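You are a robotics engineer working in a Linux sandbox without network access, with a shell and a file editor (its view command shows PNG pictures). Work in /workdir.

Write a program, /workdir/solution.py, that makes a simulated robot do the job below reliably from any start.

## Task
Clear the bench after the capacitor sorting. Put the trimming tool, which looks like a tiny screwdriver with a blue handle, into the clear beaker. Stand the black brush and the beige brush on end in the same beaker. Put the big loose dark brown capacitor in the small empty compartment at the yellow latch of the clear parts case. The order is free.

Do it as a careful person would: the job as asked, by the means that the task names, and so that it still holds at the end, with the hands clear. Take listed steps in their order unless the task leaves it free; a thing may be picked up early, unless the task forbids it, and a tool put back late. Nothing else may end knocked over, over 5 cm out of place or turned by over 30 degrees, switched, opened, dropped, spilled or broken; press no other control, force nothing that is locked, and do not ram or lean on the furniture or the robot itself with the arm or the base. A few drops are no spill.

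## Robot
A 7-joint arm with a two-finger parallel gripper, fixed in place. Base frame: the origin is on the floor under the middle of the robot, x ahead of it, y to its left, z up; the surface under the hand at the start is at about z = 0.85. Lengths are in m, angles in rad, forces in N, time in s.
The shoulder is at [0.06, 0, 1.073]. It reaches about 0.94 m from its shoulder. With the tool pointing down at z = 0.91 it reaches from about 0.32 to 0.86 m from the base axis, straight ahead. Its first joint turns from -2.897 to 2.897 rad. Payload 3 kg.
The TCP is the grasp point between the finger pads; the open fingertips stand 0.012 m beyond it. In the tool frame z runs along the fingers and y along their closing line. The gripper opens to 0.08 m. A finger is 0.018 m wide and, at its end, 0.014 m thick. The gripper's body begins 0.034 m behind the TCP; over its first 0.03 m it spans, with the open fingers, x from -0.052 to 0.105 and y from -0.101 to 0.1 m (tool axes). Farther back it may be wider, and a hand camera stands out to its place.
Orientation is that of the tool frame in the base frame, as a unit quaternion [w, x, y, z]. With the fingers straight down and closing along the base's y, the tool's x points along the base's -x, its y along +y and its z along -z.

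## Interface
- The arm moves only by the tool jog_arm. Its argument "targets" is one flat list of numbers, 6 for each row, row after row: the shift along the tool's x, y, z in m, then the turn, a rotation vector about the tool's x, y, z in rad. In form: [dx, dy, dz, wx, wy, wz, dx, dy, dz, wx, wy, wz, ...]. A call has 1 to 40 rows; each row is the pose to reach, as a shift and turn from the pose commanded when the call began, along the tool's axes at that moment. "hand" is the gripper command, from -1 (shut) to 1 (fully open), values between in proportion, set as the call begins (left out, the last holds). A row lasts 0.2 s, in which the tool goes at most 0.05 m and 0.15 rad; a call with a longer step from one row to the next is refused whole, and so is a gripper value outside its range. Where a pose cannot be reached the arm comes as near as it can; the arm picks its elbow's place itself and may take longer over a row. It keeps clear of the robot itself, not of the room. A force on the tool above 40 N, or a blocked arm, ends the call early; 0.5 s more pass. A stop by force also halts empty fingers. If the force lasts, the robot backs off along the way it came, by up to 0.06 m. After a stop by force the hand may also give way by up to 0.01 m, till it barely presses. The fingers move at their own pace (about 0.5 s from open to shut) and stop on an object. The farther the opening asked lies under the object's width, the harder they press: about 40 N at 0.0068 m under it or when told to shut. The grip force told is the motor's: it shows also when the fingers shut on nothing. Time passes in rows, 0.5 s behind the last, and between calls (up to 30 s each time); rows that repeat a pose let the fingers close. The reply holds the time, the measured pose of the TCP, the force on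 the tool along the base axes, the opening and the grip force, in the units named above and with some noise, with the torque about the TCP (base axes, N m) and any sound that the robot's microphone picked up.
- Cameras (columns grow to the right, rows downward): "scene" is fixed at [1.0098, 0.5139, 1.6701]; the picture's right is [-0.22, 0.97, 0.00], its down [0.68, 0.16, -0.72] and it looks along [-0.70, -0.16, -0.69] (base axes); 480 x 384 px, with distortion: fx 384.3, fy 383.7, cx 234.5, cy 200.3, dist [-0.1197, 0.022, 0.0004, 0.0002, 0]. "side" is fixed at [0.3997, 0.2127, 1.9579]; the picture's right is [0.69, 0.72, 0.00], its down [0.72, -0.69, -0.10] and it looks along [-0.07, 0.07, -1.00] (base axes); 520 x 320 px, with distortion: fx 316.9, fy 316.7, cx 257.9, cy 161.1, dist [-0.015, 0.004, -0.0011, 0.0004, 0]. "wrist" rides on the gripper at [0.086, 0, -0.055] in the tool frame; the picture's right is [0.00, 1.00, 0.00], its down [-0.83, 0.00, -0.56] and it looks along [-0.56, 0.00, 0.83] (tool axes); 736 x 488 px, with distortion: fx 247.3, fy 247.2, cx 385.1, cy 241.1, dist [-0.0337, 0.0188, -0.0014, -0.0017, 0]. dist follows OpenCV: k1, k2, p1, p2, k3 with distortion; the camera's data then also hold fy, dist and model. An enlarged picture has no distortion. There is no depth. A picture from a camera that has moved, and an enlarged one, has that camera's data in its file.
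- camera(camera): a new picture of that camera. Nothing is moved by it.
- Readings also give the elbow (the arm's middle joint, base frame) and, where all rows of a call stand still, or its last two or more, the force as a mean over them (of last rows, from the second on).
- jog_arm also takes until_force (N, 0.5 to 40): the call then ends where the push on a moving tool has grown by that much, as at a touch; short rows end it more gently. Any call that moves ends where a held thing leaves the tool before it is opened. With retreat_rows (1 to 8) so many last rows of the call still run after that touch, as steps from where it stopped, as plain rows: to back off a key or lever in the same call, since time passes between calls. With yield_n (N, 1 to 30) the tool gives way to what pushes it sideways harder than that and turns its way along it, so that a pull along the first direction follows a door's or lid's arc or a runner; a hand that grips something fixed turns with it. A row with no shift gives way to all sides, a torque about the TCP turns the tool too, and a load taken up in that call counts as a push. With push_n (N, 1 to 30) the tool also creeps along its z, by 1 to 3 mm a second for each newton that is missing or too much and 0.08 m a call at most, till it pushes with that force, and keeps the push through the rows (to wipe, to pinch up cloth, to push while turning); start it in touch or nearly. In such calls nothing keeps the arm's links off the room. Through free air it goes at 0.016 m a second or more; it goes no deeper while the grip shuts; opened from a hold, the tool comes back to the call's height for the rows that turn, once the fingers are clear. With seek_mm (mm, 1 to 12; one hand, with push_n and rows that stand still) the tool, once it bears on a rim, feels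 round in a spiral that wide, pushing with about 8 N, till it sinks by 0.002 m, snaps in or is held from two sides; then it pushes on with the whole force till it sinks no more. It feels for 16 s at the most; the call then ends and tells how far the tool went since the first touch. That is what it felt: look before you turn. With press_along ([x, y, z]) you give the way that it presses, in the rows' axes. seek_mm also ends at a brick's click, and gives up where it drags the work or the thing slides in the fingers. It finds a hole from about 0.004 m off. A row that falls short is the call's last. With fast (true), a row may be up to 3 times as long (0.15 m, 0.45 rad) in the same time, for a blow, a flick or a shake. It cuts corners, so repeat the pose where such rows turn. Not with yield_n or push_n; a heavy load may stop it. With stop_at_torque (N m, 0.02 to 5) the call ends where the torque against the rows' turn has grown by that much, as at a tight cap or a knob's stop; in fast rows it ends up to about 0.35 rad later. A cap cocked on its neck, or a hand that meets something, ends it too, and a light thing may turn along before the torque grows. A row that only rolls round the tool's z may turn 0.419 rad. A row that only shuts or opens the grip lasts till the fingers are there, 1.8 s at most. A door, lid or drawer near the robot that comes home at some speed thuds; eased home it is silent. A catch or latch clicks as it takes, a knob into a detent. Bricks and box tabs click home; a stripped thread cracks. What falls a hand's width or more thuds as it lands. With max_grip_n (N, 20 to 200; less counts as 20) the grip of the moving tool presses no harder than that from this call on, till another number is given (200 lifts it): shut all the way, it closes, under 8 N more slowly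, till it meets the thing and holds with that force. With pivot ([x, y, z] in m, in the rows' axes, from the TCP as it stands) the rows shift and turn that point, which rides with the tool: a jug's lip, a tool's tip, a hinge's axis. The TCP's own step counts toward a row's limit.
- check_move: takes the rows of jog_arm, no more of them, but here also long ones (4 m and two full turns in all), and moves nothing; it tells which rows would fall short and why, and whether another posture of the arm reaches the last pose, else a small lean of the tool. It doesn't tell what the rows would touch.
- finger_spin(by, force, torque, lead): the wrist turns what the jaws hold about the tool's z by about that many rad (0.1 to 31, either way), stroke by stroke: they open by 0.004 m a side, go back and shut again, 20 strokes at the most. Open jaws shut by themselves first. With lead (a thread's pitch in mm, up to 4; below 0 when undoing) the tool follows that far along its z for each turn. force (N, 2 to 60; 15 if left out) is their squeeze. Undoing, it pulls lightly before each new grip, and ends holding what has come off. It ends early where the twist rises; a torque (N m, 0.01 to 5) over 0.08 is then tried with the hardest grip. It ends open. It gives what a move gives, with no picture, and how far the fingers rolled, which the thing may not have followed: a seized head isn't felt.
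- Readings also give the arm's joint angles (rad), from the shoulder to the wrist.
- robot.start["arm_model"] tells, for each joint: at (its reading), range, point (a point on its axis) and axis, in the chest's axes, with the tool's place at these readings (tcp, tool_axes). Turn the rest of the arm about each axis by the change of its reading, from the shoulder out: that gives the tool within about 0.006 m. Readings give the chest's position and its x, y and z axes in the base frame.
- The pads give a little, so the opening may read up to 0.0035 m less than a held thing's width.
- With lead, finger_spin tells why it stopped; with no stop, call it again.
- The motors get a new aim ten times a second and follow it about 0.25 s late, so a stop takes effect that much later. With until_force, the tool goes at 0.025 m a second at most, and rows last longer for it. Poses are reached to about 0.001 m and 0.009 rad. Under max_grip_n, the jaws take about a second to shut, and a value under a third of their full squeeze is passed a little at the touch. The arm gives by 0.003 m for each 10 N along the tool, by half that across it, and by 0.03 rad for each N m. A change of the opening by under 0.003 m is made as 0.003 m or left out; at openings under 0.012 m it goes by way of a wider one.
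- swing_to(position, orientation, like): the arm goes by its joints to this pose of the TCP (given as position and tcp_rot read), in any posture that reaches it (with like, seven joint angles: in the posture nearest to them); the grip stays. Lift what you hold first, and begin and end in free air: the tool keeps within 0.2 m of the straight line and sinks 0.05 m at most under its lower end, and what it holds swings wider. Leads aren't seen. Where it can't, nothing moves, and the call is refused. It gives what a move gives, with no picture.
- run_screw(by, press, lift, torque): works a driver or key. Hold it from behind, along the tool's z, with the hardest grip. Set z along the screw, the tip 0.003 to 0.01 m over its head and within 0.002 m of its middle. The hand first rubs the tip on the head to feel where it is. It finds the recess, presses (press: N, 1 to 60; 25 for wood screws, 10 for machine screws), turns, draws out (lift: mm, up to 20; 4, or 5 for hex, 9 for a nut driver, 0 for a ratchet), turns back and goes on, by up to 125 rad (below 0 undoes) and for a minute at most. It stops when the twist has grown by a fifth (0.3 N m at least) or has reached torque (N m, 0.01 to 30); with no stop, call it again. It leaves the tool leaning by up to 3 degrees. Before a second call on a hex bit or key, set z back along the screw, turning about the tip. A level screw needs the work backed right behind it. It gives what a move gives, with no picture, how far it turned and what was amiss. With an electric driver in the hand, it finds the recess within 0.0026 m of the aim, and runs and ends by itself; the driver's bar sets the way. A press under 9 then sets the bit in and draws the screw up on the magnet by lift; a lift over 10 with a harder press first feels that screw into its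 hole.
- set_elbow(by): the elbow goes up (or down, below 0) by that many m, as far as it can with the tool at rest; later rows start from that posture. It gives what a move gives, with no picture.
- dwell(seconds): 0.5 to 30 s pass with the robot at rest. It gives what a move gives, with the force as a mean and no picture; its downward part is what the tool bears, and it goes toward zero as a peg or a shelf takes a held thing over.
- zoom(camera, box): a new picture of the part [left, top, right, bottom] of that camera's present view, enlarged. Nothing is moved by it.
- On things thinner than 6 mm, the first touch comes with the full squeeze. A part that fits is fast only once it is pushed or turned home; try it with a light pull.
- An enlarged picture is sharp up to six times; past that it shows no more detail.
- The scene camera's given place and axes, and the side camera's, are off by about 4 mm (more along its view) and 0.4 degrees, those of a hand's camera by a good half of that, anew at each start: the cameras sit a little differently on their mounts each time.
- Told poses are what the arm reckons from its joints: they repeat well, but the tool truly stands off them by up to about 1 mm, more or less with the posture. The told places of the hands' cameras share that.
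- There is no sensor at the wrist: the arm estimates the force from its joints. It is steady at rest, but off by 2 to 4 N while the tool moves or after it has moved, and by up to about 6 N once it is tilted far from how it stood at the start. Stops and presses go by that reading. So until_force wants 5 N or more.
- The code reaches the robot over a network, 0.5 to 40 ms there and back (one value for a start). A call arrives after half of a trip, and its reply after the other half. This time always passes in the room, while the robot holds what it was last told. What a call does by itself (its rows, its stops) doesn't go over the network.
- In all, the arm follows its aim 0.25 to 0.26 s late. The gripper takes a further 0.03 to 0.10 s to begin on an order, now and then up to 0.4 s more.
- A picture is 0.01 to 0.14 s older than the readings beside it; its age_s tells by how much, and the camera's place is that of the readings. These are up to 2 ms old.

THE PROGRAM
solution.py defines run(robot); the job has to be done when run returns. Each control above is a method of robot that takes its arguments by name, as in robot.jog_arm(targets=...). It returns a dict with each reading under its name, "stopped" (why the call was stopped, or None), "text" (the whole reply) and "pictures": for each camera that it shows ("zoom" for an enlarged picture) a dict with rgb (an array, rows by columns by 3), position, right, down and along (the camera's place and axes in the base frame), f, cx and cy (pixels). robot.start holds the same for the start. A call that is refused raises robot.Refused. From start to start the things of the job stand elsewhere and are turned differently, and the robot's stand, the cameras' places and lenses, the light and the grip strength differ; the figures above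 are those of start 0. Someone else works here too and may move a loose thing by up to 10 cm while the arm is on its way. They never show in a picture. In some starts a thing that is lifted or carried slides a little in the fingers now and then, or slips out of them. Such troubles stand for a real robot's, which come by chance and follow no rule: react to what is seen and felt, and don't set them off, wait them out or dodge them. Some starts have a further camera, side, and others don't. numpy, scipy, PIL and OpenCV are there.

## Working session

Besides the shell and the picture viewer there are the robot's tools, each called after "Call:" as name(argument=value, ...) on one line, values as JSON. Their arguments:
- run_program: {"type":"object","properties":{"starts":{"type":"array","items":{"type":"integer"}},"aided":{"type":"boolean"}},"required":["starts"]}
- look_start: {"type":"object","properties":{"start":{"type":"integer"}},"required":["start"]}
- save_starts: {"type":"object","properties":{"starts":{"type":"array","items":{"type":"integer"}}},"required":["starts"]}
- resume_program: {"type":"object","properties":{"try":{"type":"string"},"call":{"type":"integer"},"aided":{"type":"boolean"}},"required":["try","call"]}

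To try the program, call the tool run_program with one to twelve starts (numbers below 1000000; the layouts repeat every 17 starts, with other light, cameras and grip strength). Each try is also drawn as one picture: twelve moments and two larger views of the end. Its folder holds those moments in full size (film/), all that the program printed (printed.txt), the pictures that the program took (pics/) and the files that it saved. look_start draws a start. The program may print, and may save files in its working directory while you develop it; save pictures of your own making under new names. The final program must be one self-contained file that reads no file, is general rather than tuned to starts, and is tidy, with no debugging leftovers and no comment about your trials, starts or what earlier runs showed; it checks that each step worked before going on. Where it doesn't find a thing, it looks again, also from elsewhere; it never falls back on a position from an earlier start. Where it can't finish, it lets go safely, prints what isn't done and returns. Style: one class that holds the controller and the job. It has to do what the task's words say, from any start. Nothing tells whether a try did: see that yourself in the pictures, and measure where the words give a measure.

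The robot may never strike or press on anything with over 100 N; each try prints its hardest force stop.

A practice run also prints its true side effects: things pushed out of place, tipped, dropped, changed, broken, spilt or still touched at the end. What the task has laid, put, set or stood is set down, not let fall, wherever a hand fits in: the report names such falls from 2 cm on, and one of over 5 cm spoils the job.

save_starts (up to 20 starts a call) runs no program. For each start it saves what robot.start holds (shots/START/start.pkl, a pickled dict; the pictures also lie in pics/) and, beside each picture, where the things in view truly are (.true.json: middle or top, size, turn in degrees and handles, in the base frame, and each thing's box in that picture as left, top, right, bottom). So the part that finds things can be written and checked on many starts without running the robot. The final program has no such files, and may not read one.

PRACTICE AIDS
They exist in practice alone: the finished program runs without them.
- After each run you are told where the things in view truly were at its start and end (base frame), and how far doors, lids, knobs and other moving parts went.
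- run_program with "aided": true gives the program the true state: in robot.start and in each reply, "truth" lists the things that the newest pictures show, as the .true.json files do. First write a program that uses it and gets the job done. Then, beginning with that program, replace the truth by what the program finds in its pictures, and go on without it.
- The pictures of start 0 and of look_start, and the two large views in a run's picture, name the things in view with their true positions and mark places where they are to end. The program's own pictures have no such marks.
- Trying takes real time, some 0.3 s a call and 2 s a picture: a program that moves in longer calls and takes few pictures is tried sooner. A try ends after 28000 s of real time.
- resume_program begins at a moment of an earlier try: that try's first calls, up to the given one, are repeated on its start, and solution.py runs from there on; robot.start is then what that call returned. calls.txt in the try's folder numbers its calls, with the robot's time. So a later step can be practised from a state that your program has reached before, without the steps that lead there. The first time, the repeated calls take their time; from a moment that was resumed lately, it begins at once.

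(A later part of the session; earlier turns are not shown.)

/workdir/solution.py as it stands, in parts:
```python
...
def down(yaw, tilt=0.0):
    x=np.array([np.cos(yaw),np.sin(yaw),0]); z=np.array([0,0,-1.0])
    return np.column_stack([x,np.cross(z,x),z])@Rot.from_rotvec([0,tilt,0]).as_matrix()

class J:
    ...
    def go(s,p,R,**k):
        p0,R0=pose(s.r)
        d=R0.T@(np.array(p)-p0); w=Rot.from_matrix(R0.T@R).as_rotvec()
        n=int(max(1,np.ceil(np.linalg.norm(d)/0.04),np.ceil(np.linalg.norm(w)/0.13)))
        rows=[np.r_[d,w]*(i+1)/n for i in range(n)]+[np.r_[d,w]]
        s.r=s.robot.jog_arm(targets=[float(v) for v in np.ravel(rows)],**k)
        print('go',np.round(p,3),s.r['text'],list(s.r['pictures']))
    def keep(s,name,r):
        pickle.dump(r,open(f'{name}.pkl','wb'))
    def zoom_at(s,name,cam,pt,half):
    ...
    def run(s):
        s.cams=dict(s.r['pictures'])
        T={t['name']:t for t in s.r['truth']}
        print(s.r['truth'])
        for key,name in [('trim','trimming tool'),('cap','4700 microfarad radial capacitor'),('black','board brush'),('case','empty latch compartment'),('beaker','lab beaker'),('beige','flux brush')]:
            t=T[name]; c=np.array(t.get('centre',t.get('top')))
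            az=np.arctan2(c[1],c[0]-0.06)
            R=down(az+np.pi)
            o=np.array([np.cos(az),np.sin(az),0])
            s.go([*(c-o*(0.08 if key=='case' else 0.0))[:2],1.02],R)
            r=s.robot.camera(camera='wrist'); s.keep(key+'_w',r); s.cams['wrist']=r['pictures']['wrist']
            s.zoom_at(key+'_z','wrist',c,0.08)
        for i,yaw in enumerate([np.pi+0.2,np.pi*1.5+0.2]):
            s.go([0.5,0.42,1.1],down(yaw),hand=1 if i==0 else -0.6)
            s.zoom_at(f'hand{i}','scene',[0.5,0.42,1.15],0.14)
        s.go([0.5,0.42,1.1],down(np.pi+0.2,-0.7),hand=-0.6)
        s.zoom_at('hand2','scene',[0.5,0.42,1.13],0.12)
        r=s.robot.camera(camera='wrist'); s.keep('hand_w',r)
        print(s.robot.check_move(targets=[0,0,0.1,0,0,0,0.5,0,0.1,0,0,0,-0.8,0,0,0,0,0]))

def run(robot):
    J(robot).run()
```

View /tmp/t.png

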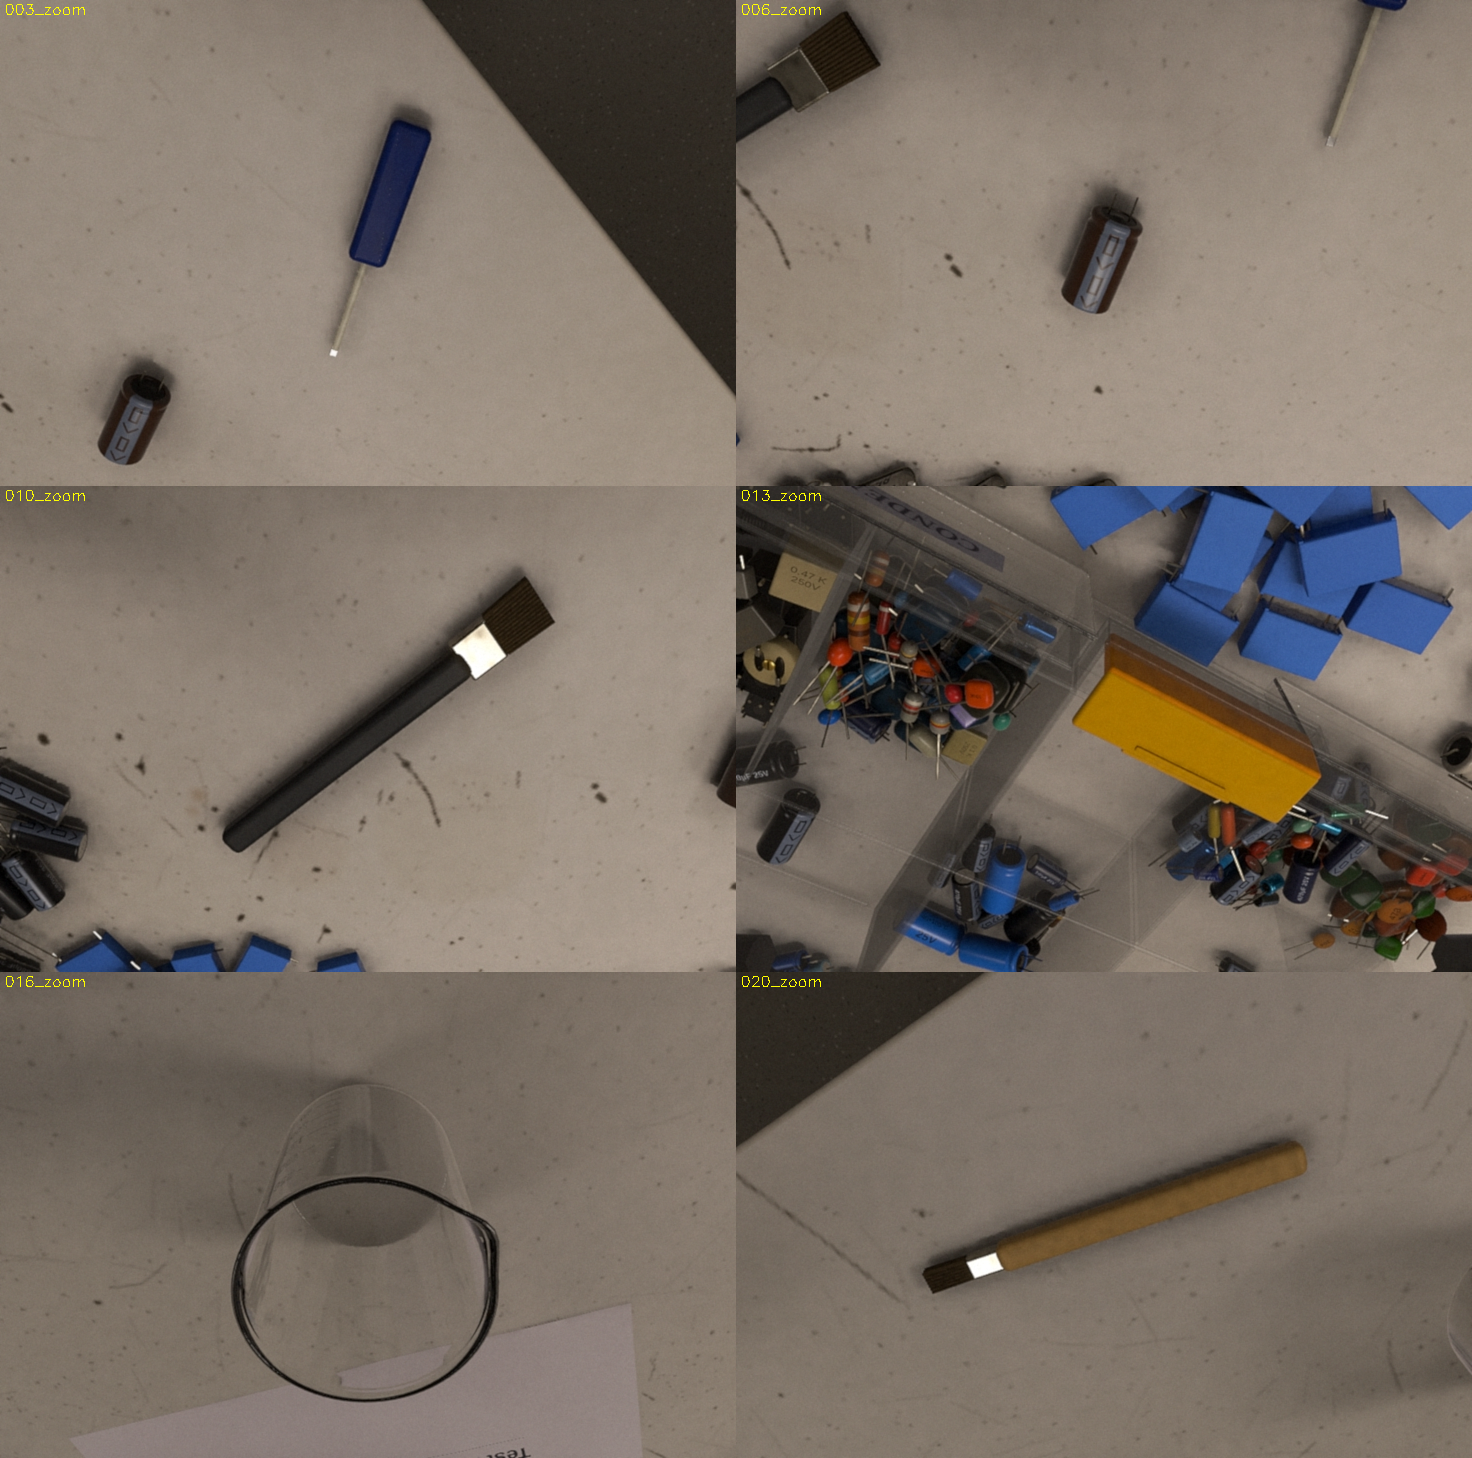

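View /tmp/t2.png

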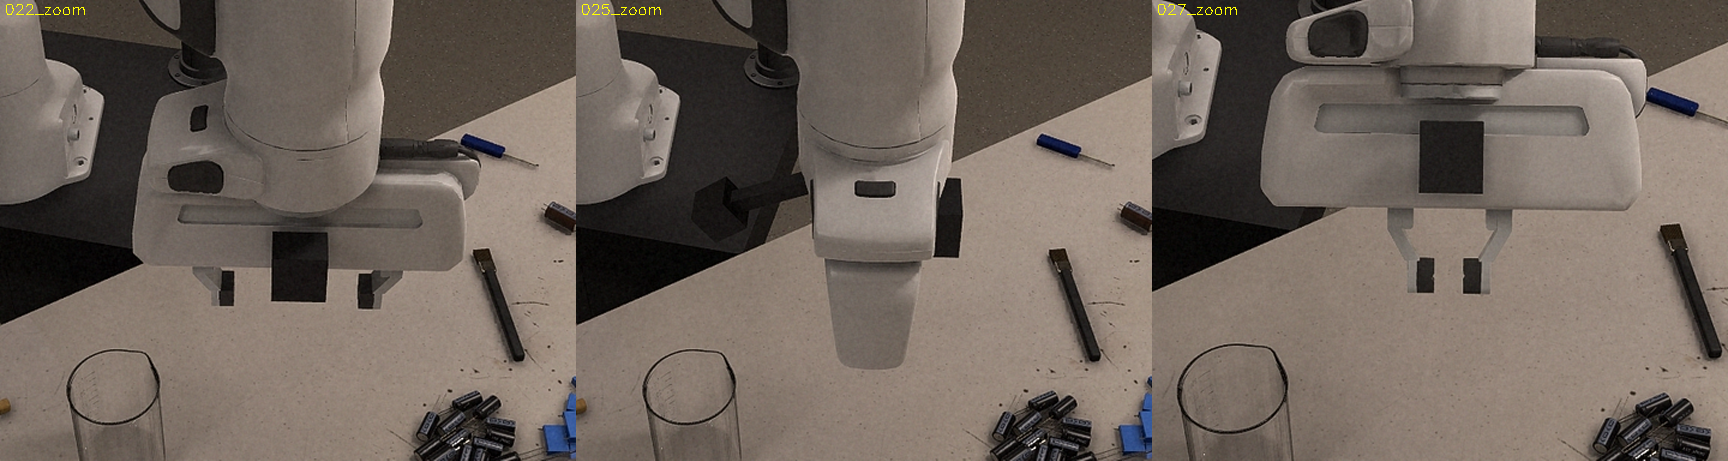

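View /tmp/t3.png

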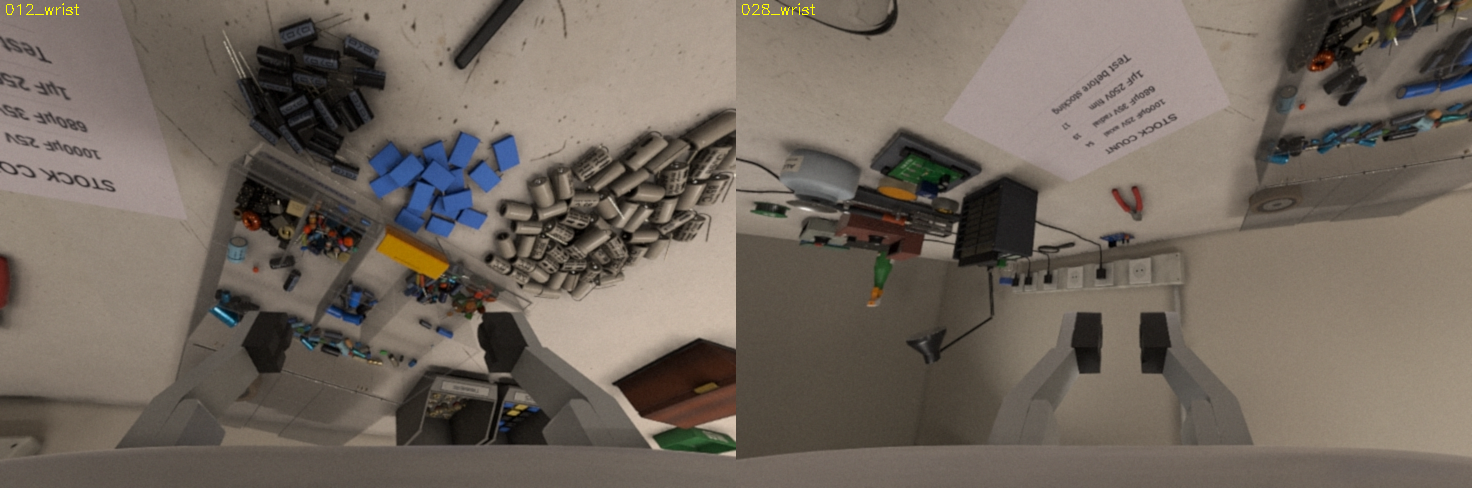

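```bash
cd /workdir; python3 - <<'E'
s=open('solution.py').read()
a=s.index("        for key,name in"); b=s.index("def run(robot)")
s=s[:a]+'''        c=np.array(T['empty latch compartment']['top']); yaw=np.radians(-60)
        u=np.array([np.cos(yaw),np.sin(yaw),0]); n=np.array([-u[1],u[0],0])
        CAM=np.array([0.086,0,-0.055])
        def view(name,cam,R,pt,half):
            s.go(cam-R@CAM,R)
            r=s.robot.camera(camera='wrist'); s.keep(name+'_w',r); s.cams['wrist']=r['pictures']['wrist']
            s.zoom_at(name+'_z','wrist',pt,half)
        az=np.arctan2(n[1],n[0])
        view('c0',c-n*0.03+[0,0,0.2],down(az,0.3),c+[0,0,0.03],0.07) if False else None
        view('c1',c-n*0.16+[0,0,0.17],down(az+np.pi),c+[0,0,0.03],0.07)
        view('c2',c-n*0.07+[0,0,0.2],down(az+np.pi,-0.3),c+[0,0,0.03],0.07)
        view('c3',c-n*0.07+u*0.14+[0,0,0.2],down(az+np.pi+0.9,-0.0),c+[0,0,0.03],0.07)
        view('c4',c-n*0.12-u*0.12+[0,0,0.2],down(az+np.pi-0.3,0),c+[0,0,0.03],0.07)
        view('c5',c-n*0.0+u*0.02+[0,0,0.19],down(az+np.pi+1.57,0.0),c+[0,0,0.03],0.07)
        s.zoom_at('c6_z','side',c,0.14)
        s.zoom_at('c7_z','scene',c,0.1)
        sc=s.cams['scene']['position']; p=np.array([0.52,0.42,1.08])
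        x=sc-p; x/=np.linalg.norm(x); y=np.cross([0,0,-1],x); y/=np.linalg.norm(y)
        R=np.column_stack([-x,-y,np.cross(x,y)])
        s.go(p,R,hand=-0.7); s.zoom_at('h0','scene',p-R[:,2]*0.02,0.07)
        R2=R@Rot.from_rotvec([0,0,np.pi/2]).as_matrix()
        s.go(p,R2,hand=1); s.zoom_at('h1','scene',p-R[:,2]*0.04,0.12)

'''+s[b:]
open('solution.py','w').write(s)
E
```

```text
(no output)
```

Call:
run_program(starts=[0], aided=true)

```text
start 0: the program ran to its end; ended at 19 s after 21 calls; force stops 0; side effects: none; picture: runs/003_start0/film.png
truly, at the start (base frame, m): trimming tool middle [0.047, 0.546, 0.854], turned 73.0 degrees; lab beaker middle [0.488, 0.281, 0.897], turned -23.0 degrees; board brush middle [0.256, 0.564, 0.855], turned -160.0 degrees; flux brush middle [0.501, 0.119, 0.855], turned -55.0 degrees; 4700 microfarad radial capacitor middle [0.132, 0.61, 0.859], turned -118.0 degrees; empty latch compartment top [0.445, 0.713, 0.852], turned -60.0 degrees; 1000 microfarad axial capacitor middle [0.157, 0.726, 0.857], turned 18.0 degrees; 1000 microfarad axial capacitor middle [0.201, 0.719, 0.857], turned 31.0 degrees; 1000 microfarad axial capacitor middle [0.242, 0.71, 0.857], turned 19.0 degrees; 680 microfarad radial capacitor middle [0.382, 0.538, 0.856], turned -50.0 degrees; 1000 microfarad axial capacitor middle [0.185, 0.731, 0.858], turned 31.0 degrees; film capacitor middle [0.304, 0.666, 0.854], turned -91.0 degrees
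truly, at the end (base frame, m): trimming tool middle [0.047, 0.546, 0.854], turned 73.0 degrees; lab beaker middle [0.488, 0.281, 0.897], turned -23.0 degrees; board brush middle [0.256, 0.564, 0.855], turned -160.0 degrees; flux brush middle [0.501, 0.119, 0.855], turned -55.0 degrees; 4700 microfarad radial capacitor middle [0.132, 0.61, 0.859], turned -118.0 degrees; empty latch compartment top [0.445, 0.713, 0.852], turned -60.0 degrees; 680 microfarad radial capacitor middle [0.46, 0.516, 0.856], turned -105.0 degrees; 680 microfarad radial capacitor middle [0.43, 0.537, 0.86], turned 141.0 degrees; 680 microfarad radial capacitor middle [0.424, 0.527, 0.859], turned 139.0 degrees; 680 microfarad radial capacitor middle [0.452, 0.53, 0.856], turned -97.0 degrees; 680 microfarad radial capacitor middle [0.475, 0.54, 0.856], turned -73.0 degrees; stock sheet middle [0.657, 0.402, 0.85], its own corners [[0.476, 0.416, 0.851], [0.705, 0.227, 0.85], [0.839, 0.389, 0.851], [0.61, 0.578, 0.85]], 100% lying open; 680 microfarad radial capacitor middle [0.395, 0.521, 0.856], turned 166.0 degrees; 680 microfarad radial capacitor middle [0.426, 0.551, 0.86], turned 173.0 degrees; tuning coil middle [0.502, 0.596, 0.87], turned 30.0 degrees; ring choke middle [0.528, 0.606, 0.877], turned 49.0 degrees
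truly, parts that move: case latch slides from 12 (shut) to 0 (open) mm: 0 at the start, 0 to 0 on the way, 0 at the end
0, 1.0, 0.0], [0.0, 0.0, 1.0]] []
c5_z 2.80 times; it has an f, cx and cy of its own {'position': array([0.3501, 0.6531, 1.0513]), 'right': array([-7.186e-01,  6.954e-01,  5.000e-04]), 'down': array([0.5743, 0.5931, 0.5643]), 'along': array([ 0.3921,  0.4059, -0.8256]), 'f': 693.6, 'cx': 461.4, 'cy': 262.8, 'age_s': 0.044, 'rgb': (486, 736, 3)}
c6_z 4.10 times; it has an f, cx and cy of its own {'position': array([0.3997, 0.2127, 1.9579]), 'right': array([0.6917, 0.7222, 0.    ]), 'down': array([ 0.7188, -0.6885, -0.0964]), 'along': array([-0.0696,  0.0667, -0.9953]), 'f': 1299.0, 'cx': -190.3, 'cy': 399.2, 'age_s': 0.067, 'rgb': (321, 520, 3)}
c7_z 4.34 times; it has an f, cx and cy of its own {'position': array([1.0098, 0.5139, 1.6701]), 'right': array([-0.2248,  0.9744,  0.    ]), 'down': array([ 0.6757,  0.1558, -0.7205]), 'along': array([-0.7021, -0.1619, -0.6934]), 'f': 1668.2, 'cx': -350.6, 'cy': -248.7, 'age_s': 0.082, 'rgb': (384, 480, 3)}
go [0.52 0.42 1.08] time_s: 12.8
position: [0.5194, 0.4199, 1.0797]
tcp_rot: [0.417, -0.084, 0.904, 0.041]
force: [-0.9, 2.5, -0.1]
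wrist_torque: [-0.37, -0.08, -0.07]
width: 0.0118
grasp_force: 0.0
joint angles: [1.155, 0.028, -0.407, 2.201, -1.265, 0.429, 1.635]
elbow: [0.124, 0.0639, 1.3871]
joints allow a turn about the tool's z of: [0.349, -5.236]
chest position: [-0.0001, 0.0, 1.0731]
chest axes: [[1.0, -0.0001, 0.0], [0.0001, 1.0, 0.0], [0.0, 0.0, 1.0]] []
h0 5.45 times; it has an f, cx and cy of its own {'position': array([1.0098, 0.5139, 1.6701]), 'right': array([-0.2248,  0.9744,  0.    ]), 'down': array([ 0.6757,  0.1558, -0.7205]), 'along': array([-0.7021, -0.1619, -0.6934]), 'f': 2096.1, 'cx': 190.6, 'cy': 28.8, 'age_s': 0.067, 'rgb': (384, 480, 3)}
go [0.52 0.42 1.08] time_s: 18.8
position: [0.5203, 0.4199, 1.0798]
tcp_rot: [0.268, 0.576, 0.701, 0.325]
force: [-0.4, 1.4, -0.3]
wrist_torque: [-0.25, -0.12, 0.07]
width: 0.0802
grasp_force: 0.0
joint angles: [2.272, 0.745, -1.492, 2.271, 0.747, 0.164, 1.751]
elbow: [-0.019, 0.2199, 1.301]
joints allow a turn about the tool's z of: [0.524, -6.283]
chest position: [-0.0001, 0.0, 1.0731]
chest axes: [[1.0, 0.0, 0.0], [0.0, 1.0, 0.0], [0.0, 0.0, 1.0]] []
h1 3.20 times; it has an f, cx and cy of its own {'position': array([1.0098, 0.5139, 1.6701]), 'right': array([-0.2248,  0.9744,  0.    ]), 'down': array([ 0.6757,  0.1558, -0.7205]), 'along': array([-0.7021, -0.1619, -0.6934]), 'f': 1228.7, 'cx': 209.1, 'cy': 129.7, 'age_s': 0.063, 'rgb': (384, 480, 3)}
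```

```bash
cd /workdir; cat > dev/lib.py <<'E'
import pickle, numpy as np, cv2
from scipy.spatial.transform import Rotation as Rot
def load(f,cam=None):
    r=pickle.load(open(f,'rb'))
    P=r['pictures']
    return P[cam] if cam else list(P.values())[0]
def pose(r):
    w,x,y,z=r['tcp_rot']
    return np.array(r['position']), Rot.from_quat([x,y,z,w]).as_matrix()
def proj(c,P):
    v=np.asarray(P,float)-c['position']; a=v@c['along']
    x=(v@c['right'])/a; y=(v@c['down'])/a
    if 'dist' in c:
        k1,k2,p1,p2,k3=c['dist']; r2=x*x+y*y; g=1+r2*(k1+r2*(k2+r2*k3))
        x,y=x*g+2*p1*x*y+p2*(r2+2*x*x), y*g+p1*(r2+2*y*y)+2*p2*x*y
    return np.stack([c['cx']+c['f']*x,c['cy']+c.get('fy',c['f'])*y],-1)
def plane(c,o,u,v,hu,hv,res):
    a=np.arange(-hu,hu,res); b=np.arange(-hv,hv,res)
    P=np.array(o)+a[None,:,None]*np.array(u)+b[:,None,None]*np.array(v)
    q=proj(c,P).astype(np.float32)
    return cv2.remap(c['rgb'],q[...,0],q[...,1],cv2.INTER_LINEAR)
def grid(im,hu,hv,res,step=0.01):
    im=im.copy(); o=im.copy()
    for t in np.arange(-0.2,0.2001,step):
        col=(255,0,0) if abs(t)<1e-6 else (0,255,0)
        cv2.line(o,(int(round((t+hu)/res)),0),(int(round((t+hu)/res)),9999),col,1)
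        cv2.line(o,(0,int(round((t+hv)/res))),(9999,int(round((t+hv)/res))),col,1)
    return cv2.addWeighted(im,0.75,o,0.25,0)
def tile(L,cols):
    H=max(i.shape[0] for i in L); W=max(i.shape[1] for i in L); M=[]
    for i in L:
        if i.ndim==2: i=np.dstack([i]*3)
        c=np.zeros((H,W,3),np.uint8); c[:i.shape[0],:i.shape[1]]=i; M.append(c)
    while len(M)%cols: M.append(np.zeros((H,W,3),np.uint8))
    return np.vstack([np.hstack(M[r:r+cols]) for r in range(0,len(M),cols)])
def save(f,im): cv2.imwrite(f,im[:,:,::-1] if im.ndim==3 else im)
E
cat > /tmp/b.py <<'E'
import sys; sys.path.insert(0,'/workdir/dev')
from lib import *
d='/workdir/runs/003_start0/'
c0=np.array([0.445,0.713,0.852]); yaw=np.radians(-60)
u=np.array([np.cos(yaw),np.sin(yaw),0]); n=np.array([-u[1],u[0],0])
L=[]
for k in ['c1','c2','c3','c4','c5','c7']:
    c=load(d+k+'_z.pkl'); im=np.clip(c['rgb']*1.3,0,255).astype(np.uint8)
    for h,col in [(0,(0,255,0)),(0.055,(255,0,0))]:
        q=proj(c,[c0+u*a*0.0295+n*b*0.034+[0,0,h] for a,b in [(-1,-1),(1,-1),(1,1),(-1,1)]])
        for p in q: cv2.circle(im,tuple(int(round(t)) for t in p),3,col,1)
    L.append(im)
save('/tmp/t.png',tile(L,2))
L=[]
for k,ax in [('h0',1),('h1',0)]:
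    r=pickle.load(open(d+k+'.pkl','rb')); c=r['pictures']['zoom']; p,R=pose(r)
    hu=0.11;hv=0.07
    im=plane(c,p-R[:,2]*0.04,R[:,ax],R[:,2],hu,hv,0.00025)
    L.append(grid(np.clip(im*1.5,0,255).astype(np.uint8),hu,hv,0.00025))
save('/tmp/t2.png',tile(L,2))
E
python3 /tmp/b.py
```

```text
Traceback (most recent call last):
  File "/tmp/b.py", line 16, in <module>
    r=pickle.load(open(d+k+'.pkl','rb')); c=r['pictures']['zoom']; p,R=pose(r)
                                                                       ~~~~^^^
  File "/workdir/dev/lib.py", line 8, in pose
    w,x,y,z=r['tcp_rot']
            ~^^^^^^^^^^^
KeyError: 'tcp_rot'
```

View /tmp/t.png

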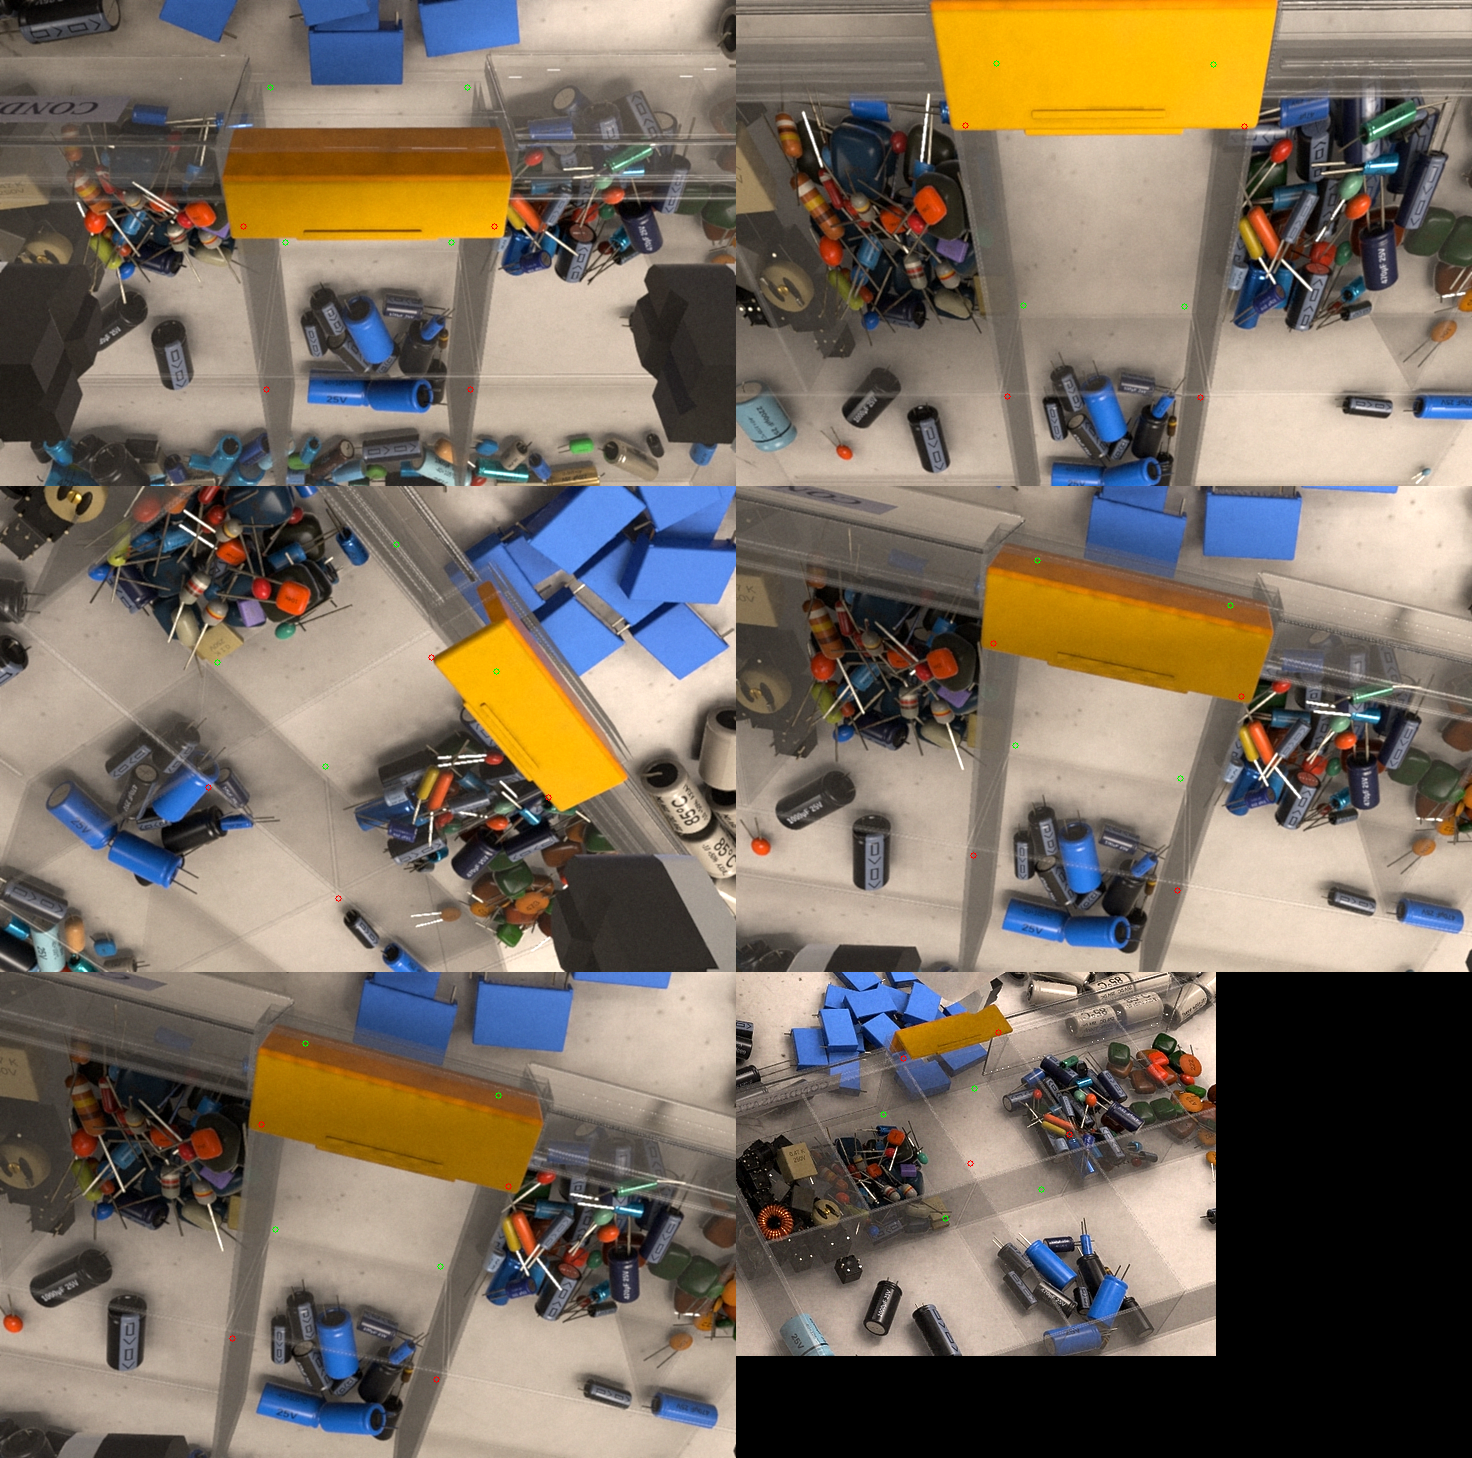

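View /tmp/t2.png

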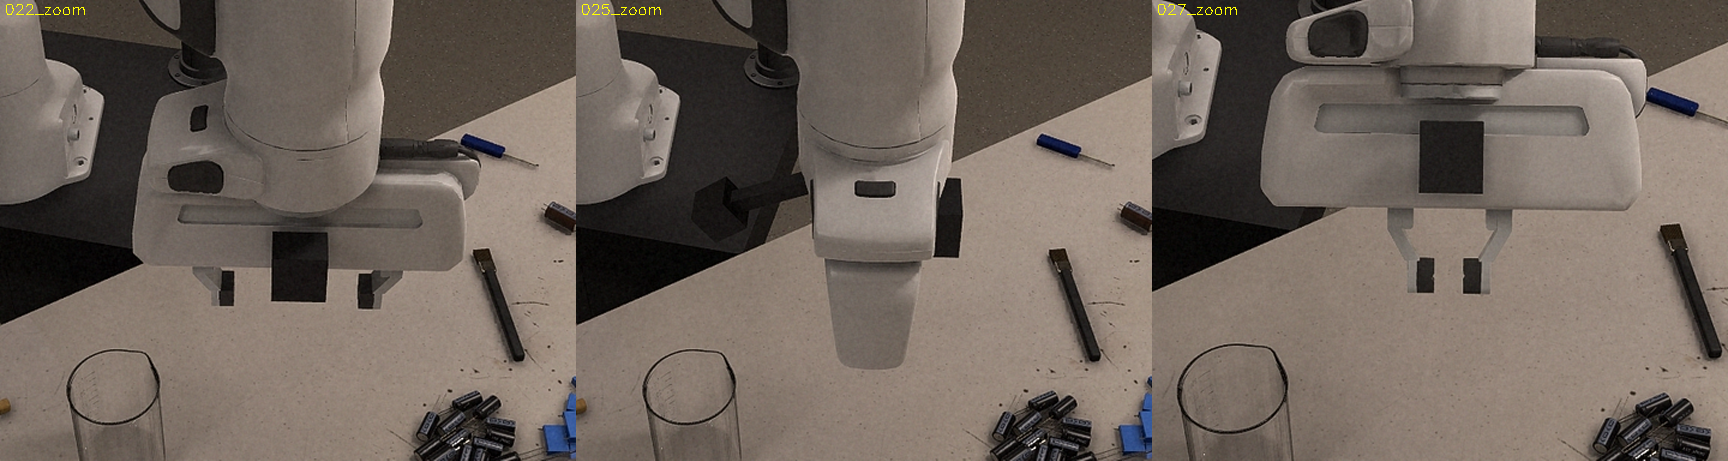

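```bash
cd /workdir; cat > /tmp/b.py <<'E'
import sys; sys.path.insert(0,'/workdir/dev')
from lib import *
from scipy.optimize import least_squares
d='/workdir/runs/003_start0/'
c0=np.array([0.445,0.713,0.852]); yaw=np.radians(-60)
u=np.array([np.cos(yaw),np.sin(yaw),0]); n=np.array([-u[1],u[0],0])
C={k:load(d+k+'_z.pkl') for k in ['c1','c2','c3','c4']}
obs=[{'c1':(229,239),'c2':(210,129),'c3':(436,172),'c4':(245,158)},
{'c1':(506,237),'c2':(520,128),'c3':(565,324),'c4':(520,217)},
{'c1':(511,175),'c3':(627,291),'c4':(537,141)},
{'c1':(223,180),'c3':(497,135),'c4':(252,81)}]
for o in obs:
    r=least_squares(lambda p:np.concatenate([proj(C[k],p)-v for k,v in o.items()]),c0+[0,0,.05])
    print(np.round([(r.x-c0)@u,(r.x-c0)@n,r.x[2]],4),np.round(r.fun,1))
L=[]
for k,ax,r in [('h0',1,dict(position=[0.5194, 0.4199, 1.0797],tcp_rot=[0.417, -0.084, 0.904, 0.041])),('h1',0,dict(position=[0.5203, 0.4199, 1.0798],tcp_rot=[0.268, 0.576, 0.701, 0.325]))]:
    c=load(d+k+'.pkl'); p,R=pose(r)
    hu=0.12;hv=0.07
    im=plane(c,p-R[:,2]*0.04,R[:,ax],R[:,2],hu,hv,0.00028)
    L.append(grid(np.clip(im*1.5,0,255).astype(np.uint8),hu,hv,0.00028))
save('/tmp/t2.png',tile(L,2))
E
python3 /tmp/b.py
```

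```text
[ 0.0319 -0.0351  0.9116] [ 0.4 -1.   2.3 -3.4 -2.5  2.5 -3.4  1.3]
[-0.0316 -0.0353  0.9115] [ 0.7  0.1  2.9 -2.9 -3.4  2.2 -4.   0.1]
[-0.0306 -0.0543  0.9109] [ 0.5 -0.6  1.1 -1.1 -0.8  1.8]
[ 0.0316 -0.052   0.9099] [ 0.8 -1.2  2.4 -2.8 -1.1  4.4]
```

View /tmp/t2.png

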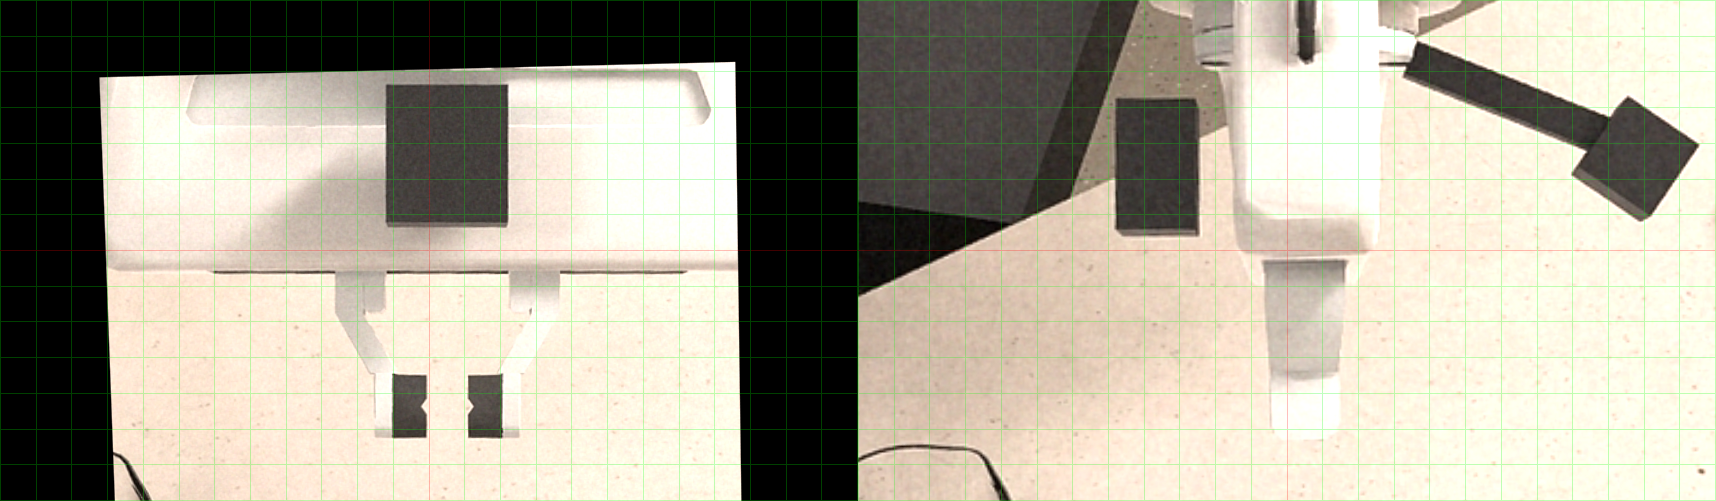

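```bash
cd /workdir; cat > dev/v1.py <<'E'
import itertools, pickle
import cv2
import numpy as np
from scipy.spatial.transform import Rotation

BENCH = 0.85
UP = np.array([0.0, 0.0, 1.0])
CAMERA = np.array([0.086, 0.0, -0.055])
CELL = 0.002
ORIGIN = np.array([-0.5, -0.8])
GRID = (800, 950)
RIM_Z, RIM_R = BENCH + 0.095, 0.0345

class Job:
    def __init__(self, robot):
        self.robot = robot
        self.now = robot.start
        self.model = {k: np.array(v) for k, v in robot.start["arm_model"].items()}
        self.chest = np.array(robot.start["chest position"])
        self.shoulder = self.chest + self.model["point"][0]
        p, R = self.pose()
        az = self.azimuth(p)
        yaw = np.arctan2(R[1, 0], R[0, 0])
        want = az + np.pi - self.now["joint angles"][6]
        self.yaw = want + (yaw - want + np.pi) % (2 * np.pi) - np.pi
        self.tilt = 0.0

    def pose(self):
        w, x, y, z = self.now["tcp_rot"]
        return np.array(self.now["position"]), Rotation.from_quat([x, y, z, w]).as_matrix()

    def azimuth(self, p):
        p = np.asarray(p)
        return np.arctan2(p[..., 1] - self.shoulder[1], p[..., 0] - self.shoulder[0])

    @staticmethod
    def frame(yaw, tilt):
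        yaw, tilt = np.broadcast_arrays(yaw, tilt)
        c, s, ct, st = np.cos(yaw), np.sin(yaw), np.cos(tilt), np.sin(tilt)
        x = np.stack([c * ct, s * ct, st], -1)
        z = np.stack([c * st, s * st, -ct], -1)
        return np.stack([x, np.cross(z, x), z], -1)

    def forward(self, q):
        m = self.model
        R, t = np.tile(np.eye(3), (len(q), 1, 1)), np.tile(self.chest, (len(q), 1))
        points, axes = [], []
        for i in range(7):
            points.append(R @ m["point"][i] + t)
            axes.append(R @ m["axis"][i])
            R = R @ Rotation.from_rotvec(np.outer(q[:, i] - m["at"][i], m["axis"][i])).as_matrix()
            t = points[-1] - R @ m["point"][i]
        return R @ m["tcp"] + t, R @ m["tool_axes"].T, np.stack(points, 1), np.stack(axes, 1)

    def inverse(self, p, yaw, tilt):
        low, high = self.model["range"].T
        az = self.azimuth(p)
        q = np.tile([0, 0.1, 0, 2.0, 0, 1.05, 0.0], (len(p), 1))
        q[:, 0], q[:, 6] = az, az + np.pi - yaw
        for share in np.minimum(np.arange(36) / 18, 1):
            tcp, R, points, axes = self.forward(q)
            turn = Rotation.from_matrix(self.frame(yaw, tilt * share) @ R.transpose(0, 2, 1)).as_rotvec()
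            error = np.hstack([p - tcp, 0.3 * turn])
            J = np.concatenate([np.cross(axes, tcp[:, None] - points), 0.3 * axes], 2)
            drift = 0.5 * (np.maximum(low + 0.45 - q, 0) - np.maximum(q - high + 0.45, 0))
            drift[:, 2] -= 0.1 * q[:, 2]
            rest = error - np.einsum("nij,ni->nj", J, drift)
            gain = np.linalg.solve(J.transpose(0, 2, 1) @ J + 3e-4 * np.eye(6), rest[..., None])
            q = q + np.clip(drift + (J @ gain)[..., 0], -0.3, 0.3)
        room = np.minimum(q - low, high - q).min(1)
        room[np.linalg.norm(error, axis=1) > 0.002] = -1
        return q, room, points, axes

    def rows(self, path):
        p, R = self.pose()
        path = np.asarray(path)
        turns = Rotation.from_matrix(R.T @ self.frame(path[:, 3], path[:, 4])).as_rotvec()
        return np.hstack([(path[:, :3] - p) @ R, turns]).ravel().tolist()

    def here(self):
        return np.r_[self.now["position"], self.yaw, self.tilt]

    def move(self, *stops, step=0.035, turn=0.12, **options):
        path, last = [], self.here()
        for stop in stops:
            change = np.asarray(stop) - last
            n = int(max(np.linalg.norm(change[:3]) / step, np.linalg.norm(change[3:]) / turn)) + 1
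            path += [last + change * (i + 1) / n for i in range(n)]
            last = last + change
        for i in range(0, len(path), 24):
            part = path[i:i + 24]
            self.now = self.robot.jog_arm(targets=self.rows(part), **options)
            self.yaw, self.tilt = part[-1][3:]
            print('  move', np.round(part[-1], 3), self.now['position'], self.now['stopped'], self.now['force'], self.now['width'], self.now['grasp_force'], self.now['joint angles'])
            if self.now["stopped"]:
                print(self.now['text'])
                return False
        return True

    def grip(self, width, **o):
        self.now = self.robot.jog_arm(targets=[0.0] * 18, hand=float(np.clip(width / 0.04 - 1, -1, 1)), **o)
        print('  grip', width, self.now['width'], self.now['grasp_force'], self.now['stopped'], self.now['force'], self.now['position'])

    def truth(self, name):
        for cam in ['scene', 'side', 'wrist']:
            r = self.robot.camera(camera=cam)
            for t in r['truth']:
                if name in t['name']:
                    return t

    def zoom(self, cam, pt, half):
        c = self.robot.start['pictures'][cam]
        v=np.array(pt)-c['position']; a=v@c['along']
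        u=c['cx']+c['f']*(v@c['right'])/a; w=c['cy']+c['f']*(v@c['down'])/a
        h=half*c['f']/a
        H,W=c['rgb'].shape[:2]
        r=self.robot.zoom(camera=cam,box=[int(max(0,u-h)),int(max(0,w-h)),int(min(W,u+h)),int(min(H,w+h))])
        print('   truth',[t for t in r['truth'] if t['name'][:3] in ('tri','boa','flu','470','lab')])

    def best_yaw(self, p, yaws, tilt):
        yaws = np.array(yaws)
        q, room, _, _ = self.inverse(np.tile(p, (len(yaws), 1)), yaws, np.full(len(yaws), tilt))
        print('  ik', np.round(yaws, 2), np.round(room, 2))
        k = np.argmax(room); print('  q', np.round(q[k], 3))
        return yaws[k]

    def pick(self, c, d, grab, tilt, opening, high):
        base = np.arctan2(d[1], d[0])
        lift = 0.012 * np.cos(tilt) + 0.009 * abs(np.sin(tilt)) + 0.0012
        corner = 0.012 * np.sin(tilt) - 0.009 * np.cos(tilt)
        p = np.r_[(c + d * (grab - corner))[:2], BENCH + lift]
        yaw = self.best_yaw(p, base + 2 * np.pi * np.arange(-1, 3), tilt)
        self.move([*self.here()[:2], 1.1, self.yaw, 0], [*p[:2], 1.1, yaw, 0], [*p[:2], 1.0, yaw, tilt], hand=opening / 0.04 - 1)
        self.move([*p[:2], p[2] + 0.02, yaw, tilt])
        self.move([*p, yaw, tilt], step=0.005, until_force=8)
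        self.robot.camera(camera='wrist')
        self.grip(0)
        P, R = self.pose()
        self.move([*p[:2], p[2] + 0.04, yaw, tilt], step=0.01)
        self.robot.camera(camera='wrist')
        self.zoom('scene', self.now['position'], 0.09)
        return R.T @ (c - P), R.T @ d

    def run(self):
        T = {t['name']: t for t in self.now['truth']}
        B = np.array(T['lab beaker']['centre'])
        for name, grab, sign, zt, side, azs in [('trimming tool', -0.031, 1, 0.0935, 0, 0.6), ('board brush', -0.022, -1, 0.094, 0.015, 0.6), ('flux brush', -0.024, -1, 0.098, -0.015, 0.0)]:
            t = T[name]; c = np.array(t['centre']); a = np.radians(t['yaw'])
            d = sign * np.array([np.cos(a), np.sin(a), 0])
            tilt = np.radians(42)
            cl, dl = self.pick(c, d, grab, tilt, 0.032, 0.005)
            yaw = self.azimuth(B) + np.pi + azs; ti = -np.radians(38)
            R = self.frame(yaw, ti)
            p = np.r_[B[:2], BENCH + zt] + R[:, 1] * side
            print(name, 'lower end', p + R @ (cl + dl * t['size'][0] / 2) - np.r_[B[:2], BENCH])
            self.move([*self.here()[:2], 1.08, self.yaw, self.tilt], [*p[:2], 1.08, yaw, ti], step=0.025, turn=0.1)
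            self.move([*p[:2], p[2] + 0.1, yaw, ti])
            self.robot.camera(camera='wrist')
            self.move([*p[:2], p[2] + 0.03, yaw, ti], step=0.01)
            self.move([*p, yaw, ti], step=0.005, until_force=6)
            self.zoom('scene', B, 0.1)
            self.grip(self.now['width'] + 0.007)
            self.zoom('scene', B, 0.1)
            self.move([*(self.here()[:3] - R[:, 2] * 0.03 + UP * 0.02), yaw, ti], step=0.006)
            self.move([*self.here()[:2], 1.05, yaw, ti], [*(B - self.frame(yaw, 0.2) @ CAMERA)[:2], 1.05, yaw, 0.2])
            self.robot.camera(camera='wrist')
            self.zoom('scene', B, 0.1)
        t = T['4700 microfarad radial capacitor']; c = np.array(t['centre']); a = np.radians(t['yaw'])
        d = -np.array([np.cos(a), np.sin(a), 0])
        cl, dl = self.pick(c, d, 0.004, 0.0, 0.04, 0.009)
        t = T['empty latch compartment']; p = np.r_[t['top'][:2], 0.902]; a = np.radians(t['yaw'])
        yaw = self.best_yaw(p, a + 2 * np.pi * np.arange(-1, 3), -0.3)
        self.move([*self.here()[:2], 0.96, self.yaw, self.tilt], [*p[:2], 0.96, yaw, -0.3], step=0.025, turn=0.1)
        self.robot.camera(camera='wrist')
        self.move([*p, yaw, -0.3], step=0.005, until_force=6)
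        self.zoom('scene', p, 0.1)
        self.grip(self.now['width'] + 0.005)
        self.move([*p[:2], 0.98, yaw, -0.3], step=0.01)
        self.robot.camera(camera='wrist')
        self.zoom('scene', p, 0.1)

def run(robot):
    Job(robot).run()
E
cp dev/v1.py solution.py
```

```text
(no output)
```

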